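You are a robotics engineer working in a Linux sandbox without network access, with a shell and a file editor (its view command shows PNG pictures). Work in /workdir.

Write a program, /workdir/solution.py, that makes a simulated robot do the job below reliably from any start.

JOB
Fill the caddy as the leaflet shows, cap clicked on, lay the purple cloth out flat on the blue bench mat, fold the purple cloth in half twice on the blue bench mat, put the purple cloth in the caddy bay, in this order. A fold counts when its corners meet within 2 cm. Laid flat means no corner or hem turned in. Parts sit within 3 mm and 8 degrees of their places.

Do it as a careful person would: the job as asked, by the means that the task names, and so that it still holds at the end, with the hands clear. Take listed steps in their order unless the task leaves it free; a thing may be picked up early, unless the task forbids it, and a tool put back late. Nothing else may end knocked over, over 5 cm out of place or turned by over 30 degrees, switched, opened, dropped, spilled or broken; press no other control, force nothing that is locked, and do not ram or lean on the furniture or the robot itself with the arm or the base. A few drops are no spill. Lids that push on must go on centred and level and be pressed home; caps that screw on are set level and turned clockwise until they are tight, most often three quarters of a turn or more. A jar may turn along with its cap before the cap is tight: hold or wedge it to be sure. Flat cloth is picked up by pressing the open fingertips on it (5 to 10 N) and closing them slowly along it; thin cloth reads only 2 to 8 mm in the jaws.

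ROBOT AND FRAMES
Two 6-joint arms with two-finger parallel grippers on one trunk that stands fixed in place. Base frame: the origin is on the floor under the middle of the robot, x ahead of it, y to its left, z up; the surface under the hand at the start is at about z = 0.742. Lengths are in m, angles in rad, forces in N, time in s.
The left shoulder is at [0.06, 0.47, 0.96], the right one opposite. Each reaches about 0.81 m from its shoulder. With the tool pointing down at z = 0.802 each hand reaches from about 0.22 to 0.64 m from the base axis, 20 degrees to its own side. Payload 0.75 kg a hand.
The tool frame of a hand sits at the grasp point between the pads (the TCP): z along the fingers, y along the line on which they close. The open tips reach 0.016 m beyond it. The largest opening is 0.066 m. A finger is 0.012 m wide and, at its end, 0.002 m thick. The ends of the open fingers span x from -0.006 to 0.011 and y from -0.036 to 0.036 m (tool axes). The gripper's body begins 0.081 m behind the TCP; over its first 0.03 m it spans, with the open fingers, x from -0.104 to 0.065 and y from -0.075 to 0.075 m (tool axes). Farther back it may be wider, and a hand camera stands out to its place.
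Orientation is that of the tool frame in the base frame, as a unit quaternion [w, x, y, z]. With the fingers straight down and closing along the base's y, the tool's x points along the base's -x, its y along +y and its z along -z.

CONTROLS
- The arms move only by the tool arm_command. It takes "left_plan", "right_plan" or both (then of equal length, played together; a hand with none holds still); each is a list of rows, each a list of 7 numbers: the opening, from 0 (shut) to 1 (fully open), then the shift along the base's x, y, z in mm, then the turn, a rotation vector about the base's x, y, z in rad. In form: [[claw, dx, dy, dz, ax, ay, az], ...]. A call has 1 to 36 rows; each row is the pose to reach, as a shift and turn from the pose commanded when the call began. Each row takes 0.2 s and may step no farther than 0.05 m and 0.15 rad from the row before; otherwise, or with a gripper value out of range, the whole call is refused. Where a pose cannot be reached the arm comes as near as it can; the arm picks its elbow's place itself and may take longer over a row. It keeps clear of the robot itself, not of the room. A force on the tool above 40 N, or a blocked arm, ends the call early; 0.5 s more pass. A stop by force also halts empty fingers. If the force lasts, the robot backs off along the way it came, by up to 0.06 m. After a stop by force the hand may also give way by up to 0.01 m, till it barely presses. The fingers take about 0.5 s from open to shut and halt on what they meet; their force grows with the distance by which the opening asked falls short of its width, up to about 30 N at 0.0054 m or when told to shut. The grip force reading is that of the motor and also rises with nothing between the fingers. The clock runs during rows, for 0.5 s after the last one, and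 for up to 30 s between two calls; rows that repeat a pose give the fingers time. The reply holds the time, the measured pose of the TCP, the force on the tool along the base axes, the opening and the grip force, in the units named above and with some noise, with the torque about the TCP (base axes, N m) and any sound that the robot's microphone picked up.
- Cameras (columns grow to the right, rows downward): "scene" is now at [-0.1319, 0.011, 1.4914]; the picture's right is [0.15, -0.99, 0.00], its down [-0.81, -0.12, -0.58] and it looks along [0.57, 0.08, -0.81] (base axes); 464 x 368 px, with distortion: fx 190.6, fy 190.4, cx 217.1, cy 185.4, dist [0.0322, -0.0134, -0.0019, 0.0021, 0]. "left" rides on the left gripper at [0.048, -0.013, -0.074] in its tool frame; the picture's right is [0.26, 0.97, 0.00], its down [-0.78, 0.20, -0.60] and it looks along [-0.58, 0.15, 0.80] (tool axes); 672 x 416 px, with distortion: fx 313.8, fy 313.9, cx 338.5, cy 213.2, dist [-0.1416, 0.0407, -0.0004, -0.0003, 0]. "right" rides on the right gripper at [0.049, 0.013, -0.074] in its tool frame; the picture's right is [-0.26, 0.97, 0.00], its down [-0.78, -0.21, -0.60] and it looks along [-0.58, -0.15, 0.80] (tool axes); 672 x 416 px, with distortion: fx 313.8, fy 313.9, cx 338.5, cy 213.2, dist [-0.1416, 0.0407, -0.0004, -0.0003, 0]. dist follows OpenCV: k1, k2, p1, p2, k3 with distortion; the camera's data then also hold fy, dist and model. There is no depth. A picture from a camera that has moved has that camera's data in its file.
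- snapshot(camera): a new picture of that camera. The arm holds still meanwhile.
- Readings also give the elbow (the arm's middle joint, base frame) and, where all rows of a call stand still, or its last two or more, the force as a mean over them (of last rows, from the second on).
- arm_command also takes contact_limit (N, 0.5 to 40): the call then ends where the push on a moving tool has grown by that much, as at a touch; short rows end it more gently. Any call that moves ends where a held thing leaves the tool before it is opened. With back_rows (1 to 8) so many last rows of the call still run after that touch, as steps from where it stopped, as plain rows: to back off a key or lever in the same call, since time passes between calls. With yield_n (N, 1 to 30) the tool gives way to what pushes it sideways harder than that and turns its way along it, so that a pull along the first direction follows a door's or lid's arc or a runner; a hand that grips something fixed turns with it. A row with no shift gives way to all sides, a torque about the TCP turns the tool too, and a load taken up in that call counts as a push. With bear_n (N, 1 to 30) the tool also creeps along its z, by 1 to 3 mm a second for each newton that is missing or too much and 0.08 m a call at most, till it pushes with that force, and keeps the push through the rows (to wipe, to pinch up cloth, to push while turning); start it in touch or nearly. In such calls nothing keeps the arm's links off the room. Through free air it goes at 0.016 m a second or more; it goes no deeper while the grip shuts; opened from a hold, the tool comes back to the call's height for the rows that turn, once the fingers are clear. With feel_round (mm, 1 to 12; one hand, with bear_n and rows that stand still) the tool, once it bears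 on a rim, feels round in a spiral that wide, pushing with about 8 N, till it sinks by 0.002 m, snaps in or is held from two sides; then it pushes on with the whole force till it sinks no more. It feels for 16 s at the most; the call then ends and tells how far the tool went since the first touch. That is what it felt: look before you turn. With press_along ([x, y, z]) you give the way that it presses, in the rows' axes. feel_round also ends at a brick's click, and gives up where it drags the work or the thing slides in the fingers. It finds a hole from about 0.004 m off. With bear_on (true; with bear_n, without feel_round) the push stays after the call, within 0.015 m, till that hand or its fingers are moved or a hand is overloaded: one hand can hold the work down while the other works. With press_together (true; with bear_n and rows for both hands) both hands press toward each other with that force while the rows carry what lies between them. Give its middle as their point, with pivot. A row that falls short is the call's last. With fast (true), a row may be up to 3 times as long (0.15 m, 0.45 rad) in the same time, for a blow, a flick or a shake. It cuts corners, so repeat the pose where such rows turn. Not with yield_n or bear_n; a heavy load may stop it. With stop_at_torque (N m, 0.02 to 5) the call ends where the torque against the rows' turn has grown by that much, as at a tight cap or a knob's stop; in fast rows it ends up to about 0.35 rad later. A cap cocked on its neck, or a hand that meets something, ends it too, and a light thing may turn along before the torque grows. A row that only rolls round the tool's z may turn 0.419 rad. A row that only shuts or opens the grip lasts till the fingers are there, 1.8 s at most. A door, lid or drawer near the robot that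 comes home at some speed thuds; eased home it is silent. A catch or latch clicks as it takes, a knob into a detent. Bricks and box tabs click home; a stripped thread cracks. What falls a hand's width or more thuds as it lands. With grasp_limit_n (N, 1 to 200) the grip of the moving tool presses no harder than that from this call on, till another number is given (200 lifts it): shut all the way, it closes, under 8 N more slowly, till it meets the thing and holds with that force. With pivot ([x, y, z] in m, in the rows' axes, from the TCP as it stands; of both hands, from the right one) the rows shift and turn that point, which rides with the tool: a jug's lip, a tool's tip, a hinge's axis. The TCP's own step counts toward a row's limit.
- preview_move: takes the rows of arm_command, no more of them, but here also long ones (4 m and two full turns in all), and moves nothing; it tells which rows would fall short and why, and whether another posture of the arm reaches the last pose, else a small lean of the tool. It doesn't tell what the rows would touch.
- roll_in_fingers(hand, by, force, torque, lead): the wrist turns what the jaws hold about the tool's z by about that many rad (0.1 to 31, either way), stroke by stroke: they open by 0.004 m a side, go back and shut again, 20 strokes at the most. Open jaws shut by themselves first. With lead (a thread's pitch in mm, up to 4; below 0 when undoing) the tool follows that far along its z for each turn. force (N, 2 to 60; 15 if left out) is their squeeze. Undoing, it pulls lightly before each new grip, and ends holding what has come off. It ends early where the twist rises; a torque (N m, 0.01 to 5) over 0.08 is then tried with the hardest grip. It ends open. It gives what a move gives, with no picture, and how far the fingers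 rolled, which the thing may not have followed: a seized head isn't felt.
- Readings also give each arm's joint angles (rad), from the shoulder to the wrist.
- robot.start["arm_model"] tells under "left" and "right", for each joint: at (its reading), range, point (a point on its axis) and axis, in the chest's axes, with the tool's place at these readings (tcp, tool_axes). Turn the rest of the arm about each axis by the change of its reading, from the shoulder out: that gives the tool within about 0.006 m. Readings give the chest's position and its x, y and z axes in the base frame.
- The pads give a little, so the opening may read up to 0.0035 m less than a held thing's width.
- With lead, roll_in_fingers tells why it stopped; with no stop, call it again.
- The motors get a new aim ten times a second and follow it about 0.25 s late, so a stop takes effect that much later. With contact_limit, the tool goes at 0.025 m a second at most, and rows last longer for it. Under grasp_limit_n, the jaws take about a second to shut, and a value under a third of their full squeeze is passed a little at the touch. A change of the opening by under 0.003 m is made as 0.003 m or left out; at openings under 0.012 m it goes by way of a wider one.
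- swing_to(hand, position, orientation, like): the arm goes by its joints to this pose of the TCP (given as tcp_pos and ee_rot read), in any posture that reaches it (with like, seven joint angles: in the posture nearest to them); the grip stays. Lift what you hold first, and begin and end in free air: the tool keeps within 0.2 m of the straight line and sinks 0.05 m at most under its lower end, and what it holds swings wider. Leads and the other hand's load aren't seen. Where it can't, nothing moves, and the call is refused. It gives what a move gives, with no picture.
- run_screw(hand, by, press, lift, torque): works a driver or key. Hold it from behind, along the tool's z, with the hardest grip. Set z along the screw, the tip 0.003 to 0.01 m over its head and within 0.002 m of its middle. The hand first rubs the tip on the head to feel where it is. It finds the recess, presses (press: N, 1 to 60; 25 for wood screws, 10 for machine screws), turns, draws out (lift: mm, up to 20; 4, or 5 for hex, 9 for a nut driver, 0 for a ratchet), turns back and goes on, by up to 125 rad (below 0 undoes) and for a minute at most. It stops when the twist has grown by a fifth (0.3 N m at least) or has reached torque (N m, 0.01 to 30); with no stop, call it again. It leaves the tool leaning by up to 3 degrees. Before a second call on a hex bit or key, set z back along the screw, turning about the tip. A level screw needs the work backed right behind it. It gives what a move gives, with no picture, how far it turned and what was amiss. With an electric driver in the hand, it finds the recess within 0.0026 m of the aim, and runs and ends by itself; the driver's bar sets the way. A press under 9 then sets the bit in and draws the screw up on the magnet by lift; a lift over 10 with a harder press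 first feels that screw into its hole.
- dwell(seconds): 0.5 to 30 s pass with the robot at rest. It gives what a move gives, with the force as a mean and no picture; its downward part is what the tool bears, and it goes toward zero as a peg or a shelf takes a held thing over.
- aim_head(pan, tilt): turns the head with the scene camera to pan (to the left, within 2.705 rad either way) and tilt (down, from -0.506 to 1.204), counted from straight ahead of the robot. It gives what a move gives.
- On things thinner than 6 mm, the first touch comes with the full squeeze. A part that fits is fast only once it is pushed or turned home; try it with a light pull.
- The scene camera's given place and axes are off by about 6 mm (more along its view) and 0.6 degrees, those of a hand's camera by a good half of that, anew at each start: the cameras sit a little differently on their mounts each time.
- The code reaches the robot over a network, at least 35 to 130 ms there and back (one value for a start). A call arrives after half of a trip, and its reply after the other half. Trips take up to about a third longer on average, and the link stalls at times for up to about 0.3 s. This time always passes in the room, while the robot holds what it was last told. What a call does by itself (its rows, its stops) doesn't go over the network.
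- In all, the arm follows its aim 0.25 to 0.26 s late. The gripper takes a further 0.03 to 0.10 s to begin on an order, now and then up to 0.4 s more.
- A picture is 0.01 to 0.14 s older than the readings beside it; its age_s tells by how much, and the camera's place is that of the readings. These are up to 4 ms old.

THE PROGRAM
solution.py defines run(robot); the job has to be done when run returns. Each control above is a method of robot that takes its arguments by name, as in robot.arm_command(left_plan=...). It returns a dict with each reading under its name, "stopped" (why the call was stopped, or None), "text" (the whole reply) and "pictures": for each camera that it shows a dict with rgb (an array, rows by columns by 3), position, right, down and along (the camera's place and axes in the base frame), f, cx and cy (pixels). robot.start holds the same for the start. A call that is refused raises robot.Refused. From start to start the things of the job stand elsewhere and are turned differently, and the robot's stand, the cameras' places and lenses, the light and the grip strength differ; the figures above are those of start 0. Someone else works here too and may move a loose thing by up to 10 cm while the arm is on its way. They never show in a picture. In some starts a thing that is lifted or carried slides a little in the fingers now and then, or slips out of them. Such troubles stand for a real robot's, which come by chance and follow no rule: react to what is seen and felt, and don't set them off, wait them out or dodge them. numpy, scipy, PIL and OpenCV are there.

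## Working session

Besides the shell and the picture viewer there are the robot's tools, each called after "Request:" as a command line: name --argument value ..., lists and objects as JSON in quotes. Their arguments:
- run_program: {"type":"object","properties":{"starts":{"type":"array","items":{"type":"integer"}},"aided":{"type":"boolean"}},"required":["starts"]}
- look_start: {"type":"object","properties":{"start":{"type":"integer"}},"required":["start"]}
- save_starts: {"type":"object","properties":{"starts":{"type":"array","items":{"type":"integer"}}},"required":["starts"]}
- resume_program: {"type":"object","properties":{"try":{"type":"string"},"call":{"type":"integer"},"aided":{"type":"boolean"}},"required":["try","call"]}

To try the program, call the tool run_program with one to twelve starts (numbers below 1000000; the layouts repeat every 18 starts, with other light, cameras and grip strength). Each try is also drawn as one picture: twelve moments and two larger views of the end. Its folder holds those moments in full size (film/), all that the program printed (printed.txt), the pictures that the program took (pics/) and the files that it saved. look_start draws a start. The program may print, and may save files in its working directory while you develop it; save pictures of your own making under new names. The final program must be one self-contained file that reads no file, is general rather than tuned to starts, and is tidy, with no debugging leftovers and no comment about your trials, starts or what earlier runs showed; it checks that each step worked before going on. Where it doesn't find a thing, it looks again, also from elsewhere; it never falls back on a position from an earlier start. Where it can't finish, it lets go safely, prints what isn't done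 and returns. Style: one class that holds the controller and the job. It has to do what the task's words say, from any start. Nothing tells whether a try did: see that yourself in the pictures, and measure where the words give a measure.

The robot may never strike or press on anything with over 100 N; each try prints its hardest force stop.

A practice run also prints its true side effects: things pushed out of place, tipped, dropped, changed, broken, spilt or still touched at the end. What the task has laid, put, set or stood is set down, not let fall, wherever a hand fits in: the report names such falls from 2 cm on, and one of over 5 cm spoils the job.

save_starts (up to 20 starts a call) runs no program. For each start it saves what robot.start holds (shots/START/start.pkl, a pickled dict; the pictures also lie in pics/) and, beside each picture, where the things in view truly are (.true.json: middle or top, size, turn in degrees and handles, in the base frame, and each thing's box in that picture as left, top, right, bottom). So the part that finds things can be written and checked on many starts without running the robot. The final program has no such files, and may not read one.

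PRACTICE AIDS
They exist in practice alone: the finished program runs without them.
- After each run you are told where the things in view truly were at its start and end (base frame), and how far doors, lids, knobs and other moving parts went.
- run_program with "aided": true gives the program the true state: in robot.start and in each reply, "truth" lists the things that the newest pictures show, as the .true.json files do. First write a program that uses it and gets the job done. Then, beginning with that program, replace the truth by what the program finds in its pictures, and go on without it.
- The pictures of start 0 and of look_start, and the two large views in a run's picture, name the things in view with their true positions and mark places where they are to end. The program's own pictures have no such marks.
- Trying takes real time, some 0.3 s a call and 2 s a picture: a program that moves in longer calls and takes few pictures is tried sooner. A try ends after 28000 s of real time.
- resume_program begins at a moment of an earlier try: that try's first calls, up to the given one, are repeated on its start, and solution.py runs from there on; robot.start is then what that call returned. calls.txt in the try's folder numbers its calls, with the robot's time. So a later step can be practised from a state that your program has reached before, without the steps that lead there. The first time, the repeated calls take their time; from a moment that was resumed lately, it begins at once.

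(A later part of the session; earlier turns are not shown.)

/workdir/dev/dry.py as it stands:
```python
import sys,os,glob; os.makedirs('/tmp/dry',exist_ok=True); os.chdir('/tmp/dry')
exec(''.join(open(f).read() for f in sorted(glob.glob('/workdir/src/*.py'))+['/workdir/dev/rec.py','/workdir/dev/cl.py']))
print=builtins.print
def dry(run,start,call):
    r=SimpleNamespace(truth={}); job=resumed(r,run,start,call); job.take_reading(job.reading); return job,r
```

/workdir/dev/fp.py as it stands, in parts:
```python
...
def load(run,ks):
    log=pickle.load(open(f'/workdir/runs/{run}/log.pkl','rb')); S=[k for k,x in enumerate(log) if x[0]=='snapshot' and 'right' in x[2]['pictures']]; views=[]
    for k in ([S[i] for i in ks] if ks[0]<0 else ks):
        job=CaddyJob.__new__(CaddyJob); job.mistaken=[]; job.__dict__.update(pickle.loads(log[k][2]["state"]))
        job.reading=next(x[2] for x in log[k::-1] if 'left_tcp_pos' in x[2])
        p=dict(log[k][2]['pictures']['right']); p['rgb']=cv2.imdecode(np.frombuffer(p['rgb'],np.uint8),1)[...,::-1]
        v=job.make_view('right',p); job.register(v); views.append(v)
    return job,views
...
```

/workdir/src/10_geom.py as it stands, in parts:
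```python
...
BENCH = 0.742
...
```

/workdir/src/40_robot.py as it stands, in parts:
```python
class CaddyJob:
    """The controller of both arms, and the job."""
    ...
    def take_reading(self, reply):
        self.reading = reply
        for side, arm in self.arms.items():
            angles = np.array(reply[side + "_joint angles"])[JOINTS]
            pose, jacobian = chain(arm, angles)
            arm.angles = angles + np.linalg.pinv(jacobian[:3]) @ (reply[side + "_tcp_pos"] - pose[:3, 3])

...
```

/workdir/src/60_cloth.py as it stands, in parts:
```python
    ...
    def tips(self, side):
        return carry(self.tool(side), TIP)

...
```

View /workdir/pics/a.png

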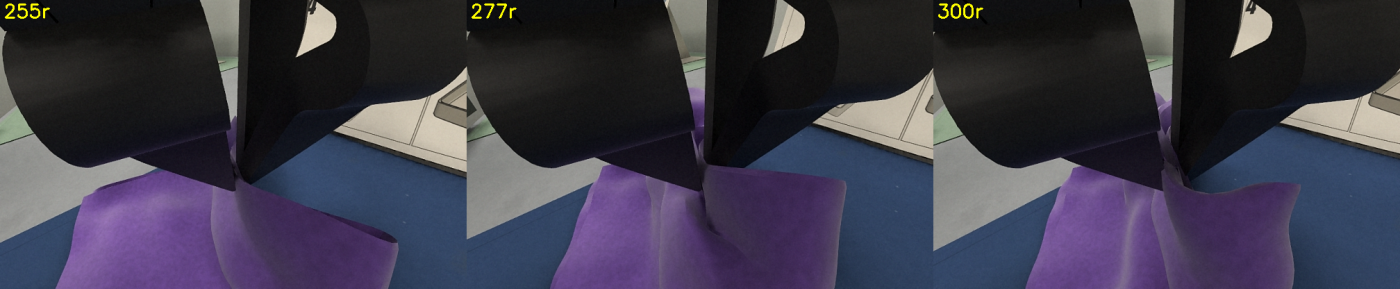

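```bash
cd /workdir && cat > dev/hg.py <<'EOF'
# hg.py RUN START a b : true corners relative to the tips in two-handed calls
exec(open('/workdir/dev/dry.py').read())
run,start=int(sys.argv[1]),int(sys.argv[2]); log=pickle.load(open(f'/workdir/runs/{run:03d}_start{start}/log.pkl','rb')); C=None
for k,(n,kw,r) in enumerate(log):
    for t in r.get('truth') or []:
        if t['name']=='purple cloth': C=np.array(t['own_corners'])
    if int(sys.argv[3])<=k<=int(sys.argv[4]) and 'left_tcp_pos' in r and max(r['left_finger_gap'],r['right_finger_gap'])<0.012:
        job=CaddyJob.__new__(CaddyJob); job.__dict__.update(pickle.loads(r['state'])); job.take_reading(r); L,R=job.tips('left'),job.tips('right')
        i,j=[int(np.argmin(np.linalg.norm(C-p,axis=1))) for p in (L,R)]; o=[m for m in range(4) if m not in(i,j)]
        f=lambda v:(v*1000).round().astype(int).tolist()
        print(k,n[:3],'L',f(L-(0,0,BENCH)),'d',round(np.linalg.norm(L-R)*1000),'c',f(C[i]-L),f(C[j]-R),'gap',r['left_finger_gap'],r['right_finger_gap'],'low',[f(C[m]-(0,0,BENCH))[::2] for m in o])
EOF
python3 dev/hg.py 99 205 156 160; python3 dev/hg.py 99 205 244 288;  python3 dev/hg.py 99 200 140 149; python3 dev/hg.py 99 200 258 270;  python3 dev/hg.py 99 200 364 367
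```

```text
156 arm L [420, 149, 2] d 210 c [7, 18, -1] [-15, -9, 0] gap 0.004 0.0036 low [[347, 4], [300, 0]]
157 arm L [420, 149, 32] d 210 c [1, 14, -14] [-14, -9, -5] gap 0.0038 0.0032 low [[346, 3], [300, 1]]
158 arm L [227, 123, 277] d 245 c [1, 6, -13] [11, 6, -5] gap 0.0036 0.0029 low [[217, 57], [240, 59]]
159 dwe L [227, 123, 277] d 245 c [1, 6, -13] [11, 5, -5] gap 0.0036 0.0029 low [[222, 57], [231, 60]]
160 arm L [244, 147, 224] d 295 c [15, -125, -221] [11, 0, 1] gap 0.0 0.0029 low [[242, 2], [275, 1]]
245 arm L [464, 157, 1] d 263 c [-15, 21, -1] [-25, -1, 1] gap 0.0021 0.0023 low [[501, 1], [375, 1]]
246 arm L [464, 155, 30] d 261 c [-7, 18, -15] [-18, -3, -13] gap 0.0021 0.0023 low [[501, 1], [375, 4]]
247 arm L [234, 136, 273] d 267 c [-12, 11, -15] [-11, -10, -15] gap 0.0021 0.0021 low [[226, 36], [205, 25]]
248 dwe L [234, 136, 273] d 268 c [-12, 11, -15] [-11, -11, -14] gap 0.0023 0.0021 low [[233, 36], [216, 24]]
249 arm L [510, 138, 12] d 275 c [-18, 13, -10] [-15, -5, -11] gap 0.0023 0.0021 low [[279, 15], [271, 3]]
250 arm L [513, 138, 11] d 275 c [-17, 13, -9] [-17, -4, -10] gap 0.0023 0.0021 low [[282, 15], [275, 3]]
280 arm L [326, 130, 27] d 265 c [-7, 9, 2] [-8, 11, 23] gap 0.0019 0.0017 low [[495, 3], [510, 6]]
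281 arm L [326, 130, 27] d 265 c [-7, 10, 2] [-8, 11, 23] gap 0.0019 0.0017 low [[495, 3], [510, 6]]
282 arm L [564, 137, 285] d 272 c [-9, 15, -1] [-12, 10, 22] gap 0.0019 0.0017 low [[547, 19], [521, 29]]
283 dwe L [564, 137, 286] d 272 c [-9, 15, -2] [-13, 10, 22] gap 0.0019 0.0017 low [[553, 19], [531, 28]]
284 arm L [292, 143, 56] d 286 c [-7, 8, 2] [1, 8, 24] gap 0.0019 0.0017 low [[498, 1], [496, 1]]
285 arm L [251, 143, 35] d 286 c [-7, 7, 3] [2, 8, 24] gap 0.0019 0.0015 low [[498, 1], [496, 1]]
141 arm L [396, 142, 2] d 206 c [19, 11, -1] [-10, -18, -2] gap 0.0028 0.0083 low [[333, -1], [275, 1]]
142 arm L [398, 142, 32] d 207 c [10, 12, -15] [-16, 1, -6] gap 0.0028 0.0046 low [[332, -1], [275, 1]]
143 arm L [222, 130, 276] d 258 c [9, 7, -14] [2, -19, -8] gap 0.0025 0.0039 low [[236, 28], [210, 38]]
144 dwe L [221, 130, 276] d 258 c [10, 7, -14] [2, -19, -8] gap 0.0025 0.0039 low [[228, 28], [207, 38]]
145 arm L [493, 133, 16] d 265 c [20, 10, -8] [9, -16, -6] gap 0.0025 0.0035 low [[253, 1], [267, 2]]
146 arm L [501, 132, 13] d 264 c [19, 10, -8] [9, -16, -6] gap 0.0025 0.0035 low [[260, 1], [275, 2]]
261 arm L [317, 112, 19] d 272 c [1, 6, 2] [4, -5, 1] gap 0.0021 0.0021 low [[508, 1], [500, 2]]
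262 arm L [317, 111, 20] d 271 c [1, 7, 1] [3, -4, 2] gap 0.0021 0.0016 low [[508, 1], [500, 2]]
263 arm L [317, 111, 20] d 273 c [1, 7, 2] [4, -4, 1] gap 0.0021 0.0016 low [[508, 1], [500, 2]]
264 arm L [569, 137, 291] d 274 c [1, 9, 0] [3, -2, 1] gap 0.0021 0.0016 low [[599, 30], [555, 28]]
265 dwe L [569, 138, 291] d 275 c [1, 8, 0] [2, -2, 0] gap 0.0021 0.0016 low [[587, 29], [555, 29]]
266 arm L [292, 142, 56] d 284 c [1, 6, 2] [4, -3, 1] gap 0.0021 0.0016 low [[503, 3], [502, 8]]
267 arm L [251, 142, 35] d 285 c [0, 6, 2] [3, -5, 1] gap 0.0018 0.0016 low [[503, 3], [502, 8]]
364 arm L [265, 126, 22] d 247 c [-10, -3, -17] [11, -17, -2] gap 0.0028 0.0021 low [[495, 9], [494, 1]]
365 arm L [202, 129, 271] d 257 c [-5, -6, -20] [2, -18, -3] gap 0.0028 0.0021 low [[222, 38], [203, 20]]
366 dwe L [202, 129, 271] d 258 c [-6, -6, -20] [2, -17, -3] gap 0.0028 0.0021 low [[229, 38], [204, 20]]
367 arm L [205, 141, 231] d 284 c [-61, -122, -138] [2, -18, -4] gap 0.0 0.0021 low [[203, 7], [198, 1]]
```

```bash
cd /workdir && wc -l src/*.py && cat src/70_spread.py src/90_job.py
```

```text
   293 src/10_geom.py
   279 src/20_vision.py
   101 src/30_cloth_vision.py
   328 src/40_robot.py
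   414 src/50_parts.py
   231 src/60_cloth.py
   162 src/70_spread.py
   139 src/80_fold.py
    42 src/85_stow.py
    46 src/90_job.py
  2035 total

    # ------------------------------------------------------------ laying the cloth flat

    def sheet_place(self):
        """Where the middle of the flat cloth's near hem belongs."""
        x, y = self.belief[self.slots["mat"]][:2]
        return np.array([x - MAT_HALF[0] + 0.004, np.clip(0, y + 0.09, y + 0.175)])

    def lay_flat(self):
        """Work the cloth until it lies flat on the mat; return its corners."""
        for attempt in range(1, 16):
            try:
                outline = self.find_cloth()
                corners = quadrangle(outline)
                if outline.area>0.9*CLOTH**2 and lies_flat(outline, corners) and outside(self.landmark("mat"), MAT_HALF, corners).max() < 0.006:
                    return corners
                self.smooth_out(outline) or (attempt % 7 and self.hang_out(outline)) or self.drag_out(outline)
            except Trouble as trouble:
                print('TROUBLE',trouble)
                self.put_down()
        raise Trouble("the cloth does not lie flat on the mat")

    def freshness(self, corner):
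        """Less for a corner each time that taking it has left it where it was."""
        return 0.4 ** sum(np.linalg.norm(corner.point - point) < 0.012 for point in self.spent)

    def corner_touches(self, side, corner, hem, bite, flips=(0, 1)):
        """The ways to take a corner with the fingers closing along one of its hems; bite is their middle's place along both."""
        along = corner.hems[hem]
        across = leftward(along) * np.sign(cross(along, corner.inward))
        return self.touches(side, corner.point + bite[0] * along + bite[1] * across, heading_of(across), flips=flips)

    def aim_at_corner(self, side, touch, corner, hem, bite):
        """Go over a corner and correct the touch by a close look."""
        self.spent.append(corner.point)
        self.hover(side, touch)
        for seen in cloth_corners(self.close_up(side, corner.point)):
            if np.linalg.norm(seen.point - corner.point) < 0.022 and seen.inward @ corner.inward > 0.85:
                return min(self.corner_touches(side, seen, hem, bite, [touch.flip]), default=touch,
                           key=lambda other: abs(other.lean - touch.lean))
        return touch

    def drag_out(self, outline):
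        """Pinch a corner and drag the cloth by it to where both hands reach, which draws its hems straight."""
        side, sign, hem = ("left", 1, 1) if outline.centre[1] > -0.1 else ("right", -1, 0)
        goal, bite = np.array([0.29, -0.06 * sign]), PINCH_BITE

        def promise(corner):
            leading = unit(corner.point - outline.centre) @ unit(goal - outline.centre)
            shadow = np.roll(outline.shadow, 12 - corner.index)[:25].mean()
            return self.freshness(corner) * (0.1 + corner.score) * np.exp(2 * leading - 3 * shadow)
        for corner in sorted(cloth_corners(outline), key=promise, reverse=True):
            for touch in self.corner_touches(side, corner, hem, bite)[:1]:
                self.park(OTHER[side])
                report(self,'DRAG',[corner])
                self.pinch({side: self.aim_at_corner(side, touch, corner, hem, bite).pose})
                heading = touch.heading + np.clip((1.1 * sign - touch.heading + np.pi) % (2 * np.pi) - np.pi, -1, 1)
                end = self.handiest({side: self.touches(side, goal, heading, flips=[touch.flip])})[side].pose
                detour = [shifted(end, (0.06, 0.26 * sign, 0.25))] * int(np.linalg.norm(corner.point - goal) < 0.12)
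                self.bring({side: [shifted(self.tool(side), UP * 0.015), *detour, shifted(end, UP * 0.025)]}, 0.02)
                self.cloth = goal + (0.06, 0.14 * sign)
                self.unpinch(side, end, 0.03 * bearing(heading - sign * np.pi / 2))
                return True
        raise Trouble("no corner of the cloth can be reached")

    def unpinch(self, side, pose, shift):
        """Set pinched cloth down and open the fingers along it as they shift, so that the ridge lies flat again."""
        shares = np.linspace(0.1, 1, 10)
        self.press({side: pose}, 3)
        self.bear({side: np.outer(shares, np.r_[shift, 0, 0, 0])}, {side: shares * PINCH / OPENING}, 3)
        self.lift([side])

    def hang_out(self, outline):
        """Take both ends of a hem, let the cloth hang and lay it down again; False if no hem can be taken."""
        spread = outline.area > 0.65 * CLOTH ** 2

        def promise(hem):
            return hem.score * np.prod([self.freshness(end) for end in hem.ends]) * (1 - 0.6 * spread * hem.along[1])
        for hem in sorted((hem for hem in cloth_hems(outline) if promise(hem) > (0.02 if spread else 0.1)), key=promise, reverse=True):
            ends = dict(zip(SIDES, (0, 1) if hem.along @ (0.3, -1) > 0 else (1, 0)))
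            clean = spread and hem.length > CLOTH - 0.015 and min(end.score for end in hem.ends) > 0.2
            bite = SCOOP_BITE if clean else PINCH_BITE
            try:
                touches = self.handiest({side: self.corner_touches(side, hem.ends[end], 1 - end, bite, [0]) for side, end in ends.items()})
            except Trouble:
                continue
            report(self,f'HANG {clean} {promise(hem):.2f}',hem.ends)
            for side in SIDES[::-1]:
                touches[side] = self.aim_at_corner(side, touches[side], hem.ends[ends[side]], 1 - ends[side], bite)
            laying = self.laying_inwards() if clean and ends["right"] else self.laying_outwards(0.01 if ends["right"] else -0.03)
            lifting = self.plan([*self.lifting(touches["left"].place, touches["right"].place), laying[0]])
            laying = self.plan(laying[1:])
            if clean:
                for side, end in ends.items():
                    self.pin(side, touches[side], hem.ends[end].hems[1 - end])
                    self.scoop(side, hem.ends[end].hems[1 - end])
            else:
                self.pinch({side: touch.pose for side, touch in touches.items()})
            self.bring(lifting, 0.02)
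            self.take_reading(self.robot.dwell(seconds=2))
            self.bring(laying, 0.012)
            self.cloth = self.sheet_place() + (0.18, 0)
            self.release(SIDES)
            self.lift(SIDES)
            return True
        return False

    def lifting(self, left, right):
        """The stations on the way up with a hem that is taken at two places."""
        yaw = (heading_of(right - left) + 1.5 * np.pi) % (2 * np.pi) - 1.5 * np.pi
        centre, start, goal = (left + right) / 2, np.linalg.norm(right - left) / 2, self.sheet_place() + (0.17, 0)
        return [self.between_hands(centre + share * (goal - centre), 0.08 + 0.12 * share, yaw - share * (yaw + np.pi / 2),
                                   start + share * (max(start, 0.125) - start)) for share in (0.2, 0.6, 1)]

    def laying_outwards(self, room):
        """The stations that lay a hanging cloth away from the robot, as far ahead as the leaflet leaves room."""
        ahead, half, drop = np.array([1.0, 0.0]), CLOTH / 2 - 0.011, CLOTH - 0.03
        for spare in np.arange(0.08 if self.sheet_place()[0] < 0.24 else 0.03, 0, -0.01):
            near = self.sheet_place() + spare * ahead
            end = self.between_hands(near + (drop + 0.002) * ahead, 0.02, -np.pi / 2, half, 0.55)
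            hem = near + np.outer((-0.5, 0, 0.5), (0, CLOTH)) + CLOTH * ahead
            if all(ways and ways[0].cost < 0.7 for ways in end.values()) and self.from_leaflet(hem).min() > room:
                break
        back = min(spare, 0.025)
        print('ACT spare',round(spare,2))
        return [self.between_hands(near + along * ahead, height, -np.pi / 2, half, lead) for along, height, lead in
                ((-back, drop + 0.003, 0), (-back - 0.01, drop - 0.022, 0), (drop - 0.065, 0.06, 0.55), (drop - 0.025, 0.026, 0.55))] + [end]

    def laying_inwards(self):
        """The stations that set a hanging cloth's lower hem on the mat, draw it taut and lay the cloth down towards the robot."""
        for spare in np.arange(0.054, 0.01, -0.01):
            near = self.sheet_place() + (spare, 0)
            if near[0] < 0.225 and self.from_leaflet(near + np.outer((-0.5, 0, 0.5), (0, CLOTH)) + (CLOTH + 0.01, 0)).min() > 0:
                break
        return [self.between_hands(near + (along, 0), height, -np.pi / 2, CLOTH / 2 - 0.006, lead) for along, height, lead in
                ((0.345, 0.30, 0.3), (0.335, 0.245, 0.3), (0.225, 0.238, 0.1), (0.14, 0.17, -0.1), (0.09, 0.06, -0.3), (0.06, 0.03, -0.4),
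                 (0.032, 0.022, -0.4))]

    def from_leaflet(self, places):
        """How far places lie from the leaflet's foot."""
        return outside(self.leaflet @ frame((LEAFLET_FOOT / 2, 0, 0)), (LEAFLET_FOOT / 2, LEAFLET_HALF), places)

    def smooth_out(self, outline):
        """Draw a nearly flat cloth by near corners too close to be taken, which unrolls its far hem; False if it cannot help."""
        place = self.sheet_place()
        for hem in cloth_hems(outline):
            corners = np.array([end.point for end in hem.ends])
            if (outline.area > 0.65 * CLOTH ** 2 and hem.along[1] < -0.95 and hem.score > 0.4
                    and corners[:, 0].min() < 0.235 and corners[:, 0].mean() > place[0] + 0.015):
                goals = place + np.outer((1, -1), (0, hem.length / 2 + 0.004))
                strokes = dict(zip(SIDES, np.clip(goals - corners, (-0.1, -0.02), (0, 0.02))))
                touches = self.handiest({side: self.touches(side, corner + (0.025, inset), 0.0, strokes[side], 0.0)
                                         for side, corner, inset in zip(SIDES, corners, (-0.015, 0.015))})
                report(self,f'SMOOTH {strokes}',hem.ends)
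                for side in SIDES:
                    self.hover(side, touches[side], 0.0)
                self.press({side: touch.pose for side, touch in touches.items()}, 5)
                self.bear({side: np.outer(np.linspace(0, 1, 16)[1:], np.r_[stroke, np.zeros(4)]) for side, stroke in strokes.items()}, force=5)
                self.lift(SIDES)
                self.cloth = place + (0.15, 0)
                return True
        return False

    # ------------------------------------------------------------ the job

    def put_cloth_away(self):
        """Lay the cloth flat, fold it twice and stow it; after a mishap, begin again with laying it flat."""
        for _ in range(5):
            corners = self.lay_flat()
            print('DONE flat',(np.linalg.norm(truec(self)-np.roll(truec(self),1,0),axis=1)*1000).round(),((truec(self)[:,2]-BENCH)*1000).round(),self.robot.truth['purple cloth'].get('lies_open'))
            try:
                near, along = self.folding_place()
                self.fold_once(corners, near, along)
                far, along = self.fold_again(near, along)
                self.press_corner(far, along)
                return self.stow(along)
            except Trouble as trouble:
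                print('TROUBLE',trouble)
                self.put_down()
        raise Trouble("the cloth could not be folded and stowed")

    def withdraw(self):
        """Set down whatever the hands hold and take them clear."""
        if self.held:
            self.set_aside()
        self.put_down()
        for side in SIDES:
            self.park(side)

    def work(self):
        """Do the steps in their order; where one fails, let go and tell what is not done."""
        steps = [("finding the things", self.survey)]
        steps += [(f"putting the {name} in its place", partial(self.fit_in, name)) for name in ("bottle", "cap", "tube", "brush")]
        steps += [("finding the cloth", self.survey_left), ("laying flat, folding and stowing the cloth", self.put_cloth_away)]
        try:
            while steps:
                steps[0][1]()
                steps.pop(0)
        except (Trouble, self.robot.Refused) as trouble:
            print(f"Not done: {'; '.join(label for label, _ in steps)} ({trouble})")
        try:
            self.withdraw()
        except (Trouble, self.robot.Refused) as trouble:
            print(f"Not done: taking the hands clear ({trouble})")


def run(robot):
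    CaddyJob(robot).work()
```

```bash
cd /workdir && cat src/60_cloth.py
```

```text
    # ------------------------------------------------------------ seeing the cloth

    def survey_left(self):
        """Learn how the left arm truly stands."""
        mat = self.landmark("mat")
        sights = [(carry(mat, (-0.22, 0.3, 0)), (-0.6, -0.3)), (carry(mat, (-0.02, 0.3, 0)), (0.3, 0.6)),
                  (carry(mat, (-0.15, -0.05, 0)), (0.2, 0.5)), (self.landmark("caddy")[:3, 3], (-0.4, 0, 0.4))]
        self.park("right")
        self.calibrate("left", [self.viewpoint("left", ring(point, 0.1), swings) for point, swings in sights])

    def viewpoint(self, side, points, swings):
        """The pose from which the hand's camera sees most of these points on the bench, and steeply."""
        arm, points = self.arms[side], np.c_[points, np.full(len(points), BENCH)]
        lens = self.make_view(side, arm.first_picture)
        clear = cv2.erode(finger_mask(lens, arm.mount, OPENING, 4), np.ones((21, 21), np.uint8), borderValue=0)
        centre, options = (points.min(0) + points.max(0)) / 2, []
        for swing, lean, rise, height in product(swings, np.arange(-0.3, 0.85, 0.1), (0.1, 0.3), (0.27, 0.33, 0.39)):
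            camera = tool_pose((0, 0, 0), self.heading(side, centre) + swing, lean) @ arm.mount
            ray = camera[:3, :3] @ (0, -rise, 1)
            camera = frame(centre + ray * height / ray[2], camera[:3, :3])
            past_trunk = points[:, 0] + (camera[0, 3] - points[:, 0]) * (TRUNK_TOP - BENCH) / height > TRUNK_FRONT + 0.015
            shown = sample(clear, project(lens, points, camera)) * past_trunk
            options.append((shown.mean() - 0.4 * np.linalg.norm(ray[:2] / ray[2]), camera @ np.linalg.inv(arm.mount)))
        obstacles = self.obstacles(arm=OTHER[side])
        for _, pose in sorted(options, key=lambda option: -option[0]):
            if self.reaches(side, pose) and self.clearance(obstacles, hand_points(OPENING), [pose]) > 0.025:
                return pose
        raise Trouble("there is no way to look at the cloth")

    def view_cloth(self, side, centre):
        """Take pictures of the cloth from above until its whole outline is seen."""
        views, wanted = [], ring(centre, 0.16)
        self.park(OTHER[side])
        for swings in ((-0.7, -0.4), (0.4, 0.7), *[np.arange(-1.2, 1.3, 0.4)] * 2):
            self.travel(side, self.viewpoint(side, wanted, swings), grip=1.0)
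            views.append(self.look(side))
            outline = cloth_outline(views)
            if outline is None or (len(views) > 1 and outline.seen.mean() > 0.99):
                break
            unseen = outline.points[~outline.seen]
            wanted = np.vstack([outline.points[::8 if len(views) == 1 else 40], unseen, unseen + 0.03 * unit(unseen - outline.centre)])
        seen_cloth(self, views, outline)
        return outline

    def find_cloth(self):
        """The cloth's outline: looked for where it was last, then with the head, then all over the bench."""
        for place in (self.cloth, None, (0.35, 0.0), (0.4, 0.3), (0.4, -0.3)):
            if place is None:
                for side in SIDES:
                    self.park(side)
                glimpse = cloth_outline([self.snapshot("scene")], cell=0.003)
                place = glimpse and glimpse.centre
            outline = None if place is None else self.view_cloth("left" if place[1] > -0.12 else "right", np.array(place))
            if outline:
                self.cloth = outline.centre
                return outline
        raise Trouble("the cloth is nowhere to be seen")

    def close_up(self, side, place, reach=0.12):
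        """The cloth's outline round a place, from close by and as the arm's readings place it."""
        view = self.look(side)
        view.pose = self.tool(side) @ self.arms[side].mount
        outline = cloth_outline([view], place - reach, place + reach, 0.001)
        if outline is None or np.linalg.norm(outline.points[outline.seen] - place, axis=1).min(initial=1) > 0.025:
            raise Trouble("the cloth is not where it was")
        return outline

    def edge_near(self, side, place):
        """The point of the cloth's edge that is nearest to a place."""
        outline = self.close_up(side, place)
        points = outline.points[outline.seen]
        return points[np.argmin(np.linalg.norm(points - place, axis=1))]

    # ------------------------------------------------------------ handling the cloth

    def tips(self, side):
        return carry(self.tool(side), TIP)

    def touches(self, side, place, heading, stroke=(0, 0), gap=PINCH, flips=(0, 1)):
        """The ways to set the fingertips on a place, closing across a heading, and draw them along; the handiest first."""
        obstacles, points, found = self.obstacles(), hand_points(gap), []
        for flip, lean in product(flips, np.arange(-0.6, 0.65, 0.1)):
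            pose = hold_pose(above(place, 0.002), heading, flip, lean)
            way = [shifted(pose, lift) for lift in (UP * 0.07, UP * 0.004, (*stroke, 0.004), (*stroke, 0.07))]
            room = self.clearance(obstacles, points, way, 0.035) if self.reaches(side, *way) else 0
            if room > 0.003:
                cost = abs(lean - 0.1 * (-1) ** flip) + 0.15 * abs(posture(self.arms[side], pose)[5]) + 2 * ramp(room, 0.011, 0.003)
                found.append(SimpleNamespace(pose=pose, place=place, heading=heading, flip=flip, lean=lean, cost=cost))
        return sorted(found, key=lambda touch: touch.cost)

    def holds(self, side, point, heading, aim, count=40):
        """The ways to hold cloth at a point, first those where the fingers slant most nearly by a level vector."""
        obstacles, points, found = self.obstacles(), hand_points(0.01), []
        wanted = np.arcsin([bearing(heading)[:2] @ aim, cross(bearing(heading), aim)])
        for cost, lean, tilt in sorted((np.abs(slant - wanted) @ (1, 1.5), *slant)
                                       for slant in product(np.arange(-0.7, 0.75, 0.1), repeat=2)):
            pose = hold_pose(point, heading, self.arms[side].flip, lean, tilt)
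            if self.reaches(side, pose) and self.clearance(obstacles, points, [shifted(pose, UP * 0.01)]) > 0.012:
                found.append(SimpleNamespace(pose=pose, cost=cost))
                if len(found) == count:
                    break
        return found

    @staticmethod
    def handiest(options):
        """The handiest of each hand's ways that leave room between the hands."""
        points = hand_points(PINCH)
        for ways in sorted(product(*options.values()), key=lambda ways: sum(way.cost for way in ways)):
            hands = [carry(way.pose, points) for way in ways]
            if len(hands) == 1 or cKDTree(hands[0]).query(hands[1], distance_upper_bound=HAND_ROOM)[0].min() > HAND_ROOM:
                return dict(zip(options, ways))
        raise Trouble("the hands cannot get there")

    def between_hands(self, centre, height, yaw, half, lead=0.0):
        """The ways to hold cloth taut along a yaw, from left to right, with the fingers slanting to its left by lead."""
        along = bearing(yaw)[:2]
        return {side: self.holds(side, above(centre - sign * half * along, height), yaw + (sign < 0) * np.pi,
                                 0.15 * sign * along + lead * leftward(along)) for side, sign in zip(SIDES, (1, -1))}

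    def plan(self, stations):
        """Each hand's path through stations, from the ways to be at each."""
        stations = [self.handiest(options) for options in stations]
        return {side: [station[side].pose for station in stations] for side in stations[0]}

    def bring(self, paths, step=0.015):
        """Carry the cloth along paths and check that the fingers still hold it."""
        if not self.move(paths, step) or min(self.gap(side) for side in paths) < 0.0008:
            raise Trouble("the cloth was not carried all the way")

    def hover(self, side, touch, gap=PINCH, height=0.06):
        self.arms[side].flip = touch.flip
        self.travel(side, shifted(touch.pose, UP * height), grip=gap / OPENING)

    def bear(self, changes, grips=None, force=6, **options):
        """Keep the fingertips pressed down through rows of shifts and turns about them."""
        commands = {}
        for side, rows in changes.items():
            arm = self.arms[side]
            tips = chain(arm, arm.command)[0] @ frame(TIP)
            commands[side] = [joint_angles(arm, nudge(tips, row) @ frame(-TIP), arm.command)[0] for row in rows]
        return self.send(commands, grips, bear_n=force, press_along=[0, 0, -1], **options)

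    def press(self, poses, force=6):
        """Set the fingertips down and press them on the cloth, each pair as level as its pose asks."""
        self.move({side: [shifted(pose, UP * 0.015)] for side, pose in poses.items()}, step=0.015)
        self.move({side: [shifted(pose, UP * -0.007)] for side, pose in poses.items()}, step=0.006, free=False)
        print('     down',[((self.tool(side)-pose)[:3,3]*1000).round(1) for side,pose in poses.items()])
        if max(np.linalg.norm((self.tool(side) - pose)[:3, 3]) for side, pose in poses.items()) > 0.02:
            raise Trouble("the fingers did not get down to the cloth")
        self.bear({side: np.zeros((4, 6)) for side in poses}, force=force)
        for _ in range(3):
            errors = {side: self.tool(side)[2, 1] - pose[2, 1] for side, pose in poses.items() if self.gap(side) > 0.02}
            turns = {side: np.cross(UP, self.tool(side)[:3, 1]) * (error + 0.004 * np.sign(error))
                     for side, error in errors.items() if abs(error) > 0.007}
            if turns:
                self.bear({side: [np.r_[0, 0, 0, change]] * 3 for side, change in turns.items()}, force=force)

    def lift(self, sides, height=0.07):
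        self.move({side: [shifted(self.tool(side), UP * height)] for side in sides}, step=0.015)

    def pinch(self, poses, force=6):
        """Press the open fingertips on the cloth, close them slowly along it and lift it a little."""
        self.press(poses, force)
        for _ in range(4):
            gaps = {side: self.gap(side) for side in poses}
            count = int(max(gaps.values()) / 0.0045) + 1
            grips = {side: np.r_[np.linspace(gap / OPENING, 0, count + 1)[1:], 0] for side, gap in gaps.items()}
            if self.bear({side: np.zeros((count + 1, 6)) for side in poses}, grips, force):
                break
        self.lift(poses, 0.03)
        print('    pinched',[self.gap(side) for side in poses])
        if min(self.gap(side) for side in poses) < 0.001:
            raise Trouble("the pinch took no cloth")

    def pin(self, side, touch, inward):
        """Press one fingertip on the cloth and the other on the bare mat beside its edge."""
        tilt = 0.06 * np.sign(cross(bearing(touch.heading), inward))
        self.press({side: hold_pose(above(touch.place, 0.003), touch.heading, touch.flip, touch.lean, tilt)}, 7)

    def scoop(self, side, inward):
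        """Sweep the cloth's edge up against the fingertip that pins it, and lift it a little."""
        inward = np.r_[inward, 0]

        def pin():
            return self.tips(side) @ inward + self.gap(side) / 2
        anchor, lead = pin(), 0.010
        for _ in range(12):
            gap = self.gap(side)
            gaps = gap - np.array([0, 1, 1, 1]) * (0.007 if gap > 0.0195 else gap)
            shifts = lead + (gap - gaps[-1]) * np.array([0, 0.4, 0.5, 0.5])
            done = self.bear({side: np.outer(shifts, np.r_[inward, 0, 0, 0])}, {side: gaps / OPENING}, 7)
            slip = anchor - pin()
            print('     pin',round(-slip*1000,1),self.gap(side))
            lead = slip * (1.2 if slip > 0 else 0.7) + 0.010 * (not done)
            if done and gaps[-1] == 0 and self.reading[side + "_finger_force"] > 17:
                break
        self.go(side, shifted(self.tool(side), UP * 0.025 + inward * 0.008), step=0.015)
        print('    pinched scoop',self.gap(side))
        if self.gap(side) < 0.001:
            raise Trouble("the scoop took no cloth")

    def scoop_layers(self, side, touch, inward, patch, setback):
        """Scoop up all layers at an edge; if one stays on a patch of the mat, set the others down farther in and say False."""
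        self.pin(side, touch, inward)
        self.scoop(side, inward)
        self.bring({side: [shifted(self.tool(side), (*(0.025 * inward), 0.025))]})
        view = self.look(side)
        pixels = project(view, patch, self.tool(side) @ self.arms[side].mount)
        shown = sample(view.clear, pixels)
        stayed = shown @ sample(view.maps["purple"], pixels) / (shown.sum() + 1)
        print('ACT stayed',round(stayed,2),round(shown.mean(),2),self.gap(side),rel(self,side,range(4),inward))
        if stayed > 0.15:
            self.go(side, shifted(self.tool(side), above(touch.place + setback * inward, 0.008) - self.tips(side)), step=0.015)
            self.release([side])
            self.lift([side], 0.04)
        return stayed <= 0.15

    def release(self, sides, opening=0.45):
        self.send({side: [self.arms[side].command] * 4 for side in sides}, dict.fromkeys(sides, np.arange(1, 5) / 4 * opening))

    def put_down(self):
        """Lower any cloth that the hands hold, let go of it and rise."""
        holding = [side for side in SIDES if 0.0008 < self.gap(side) < 0.016]
        if holding:
            self.move({side: [shifted(self.tool(side), UP * min(BENCH + 0.035 - self.tips(side)[2], 0))] for side in holding},
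                      step=0.02, contact_limit=15)
            self.release(holding)
        low = [side for side in SIDES if self.tips(side)[2] < BENCH + 0.06]
        if low:
            self.lift(low)
```

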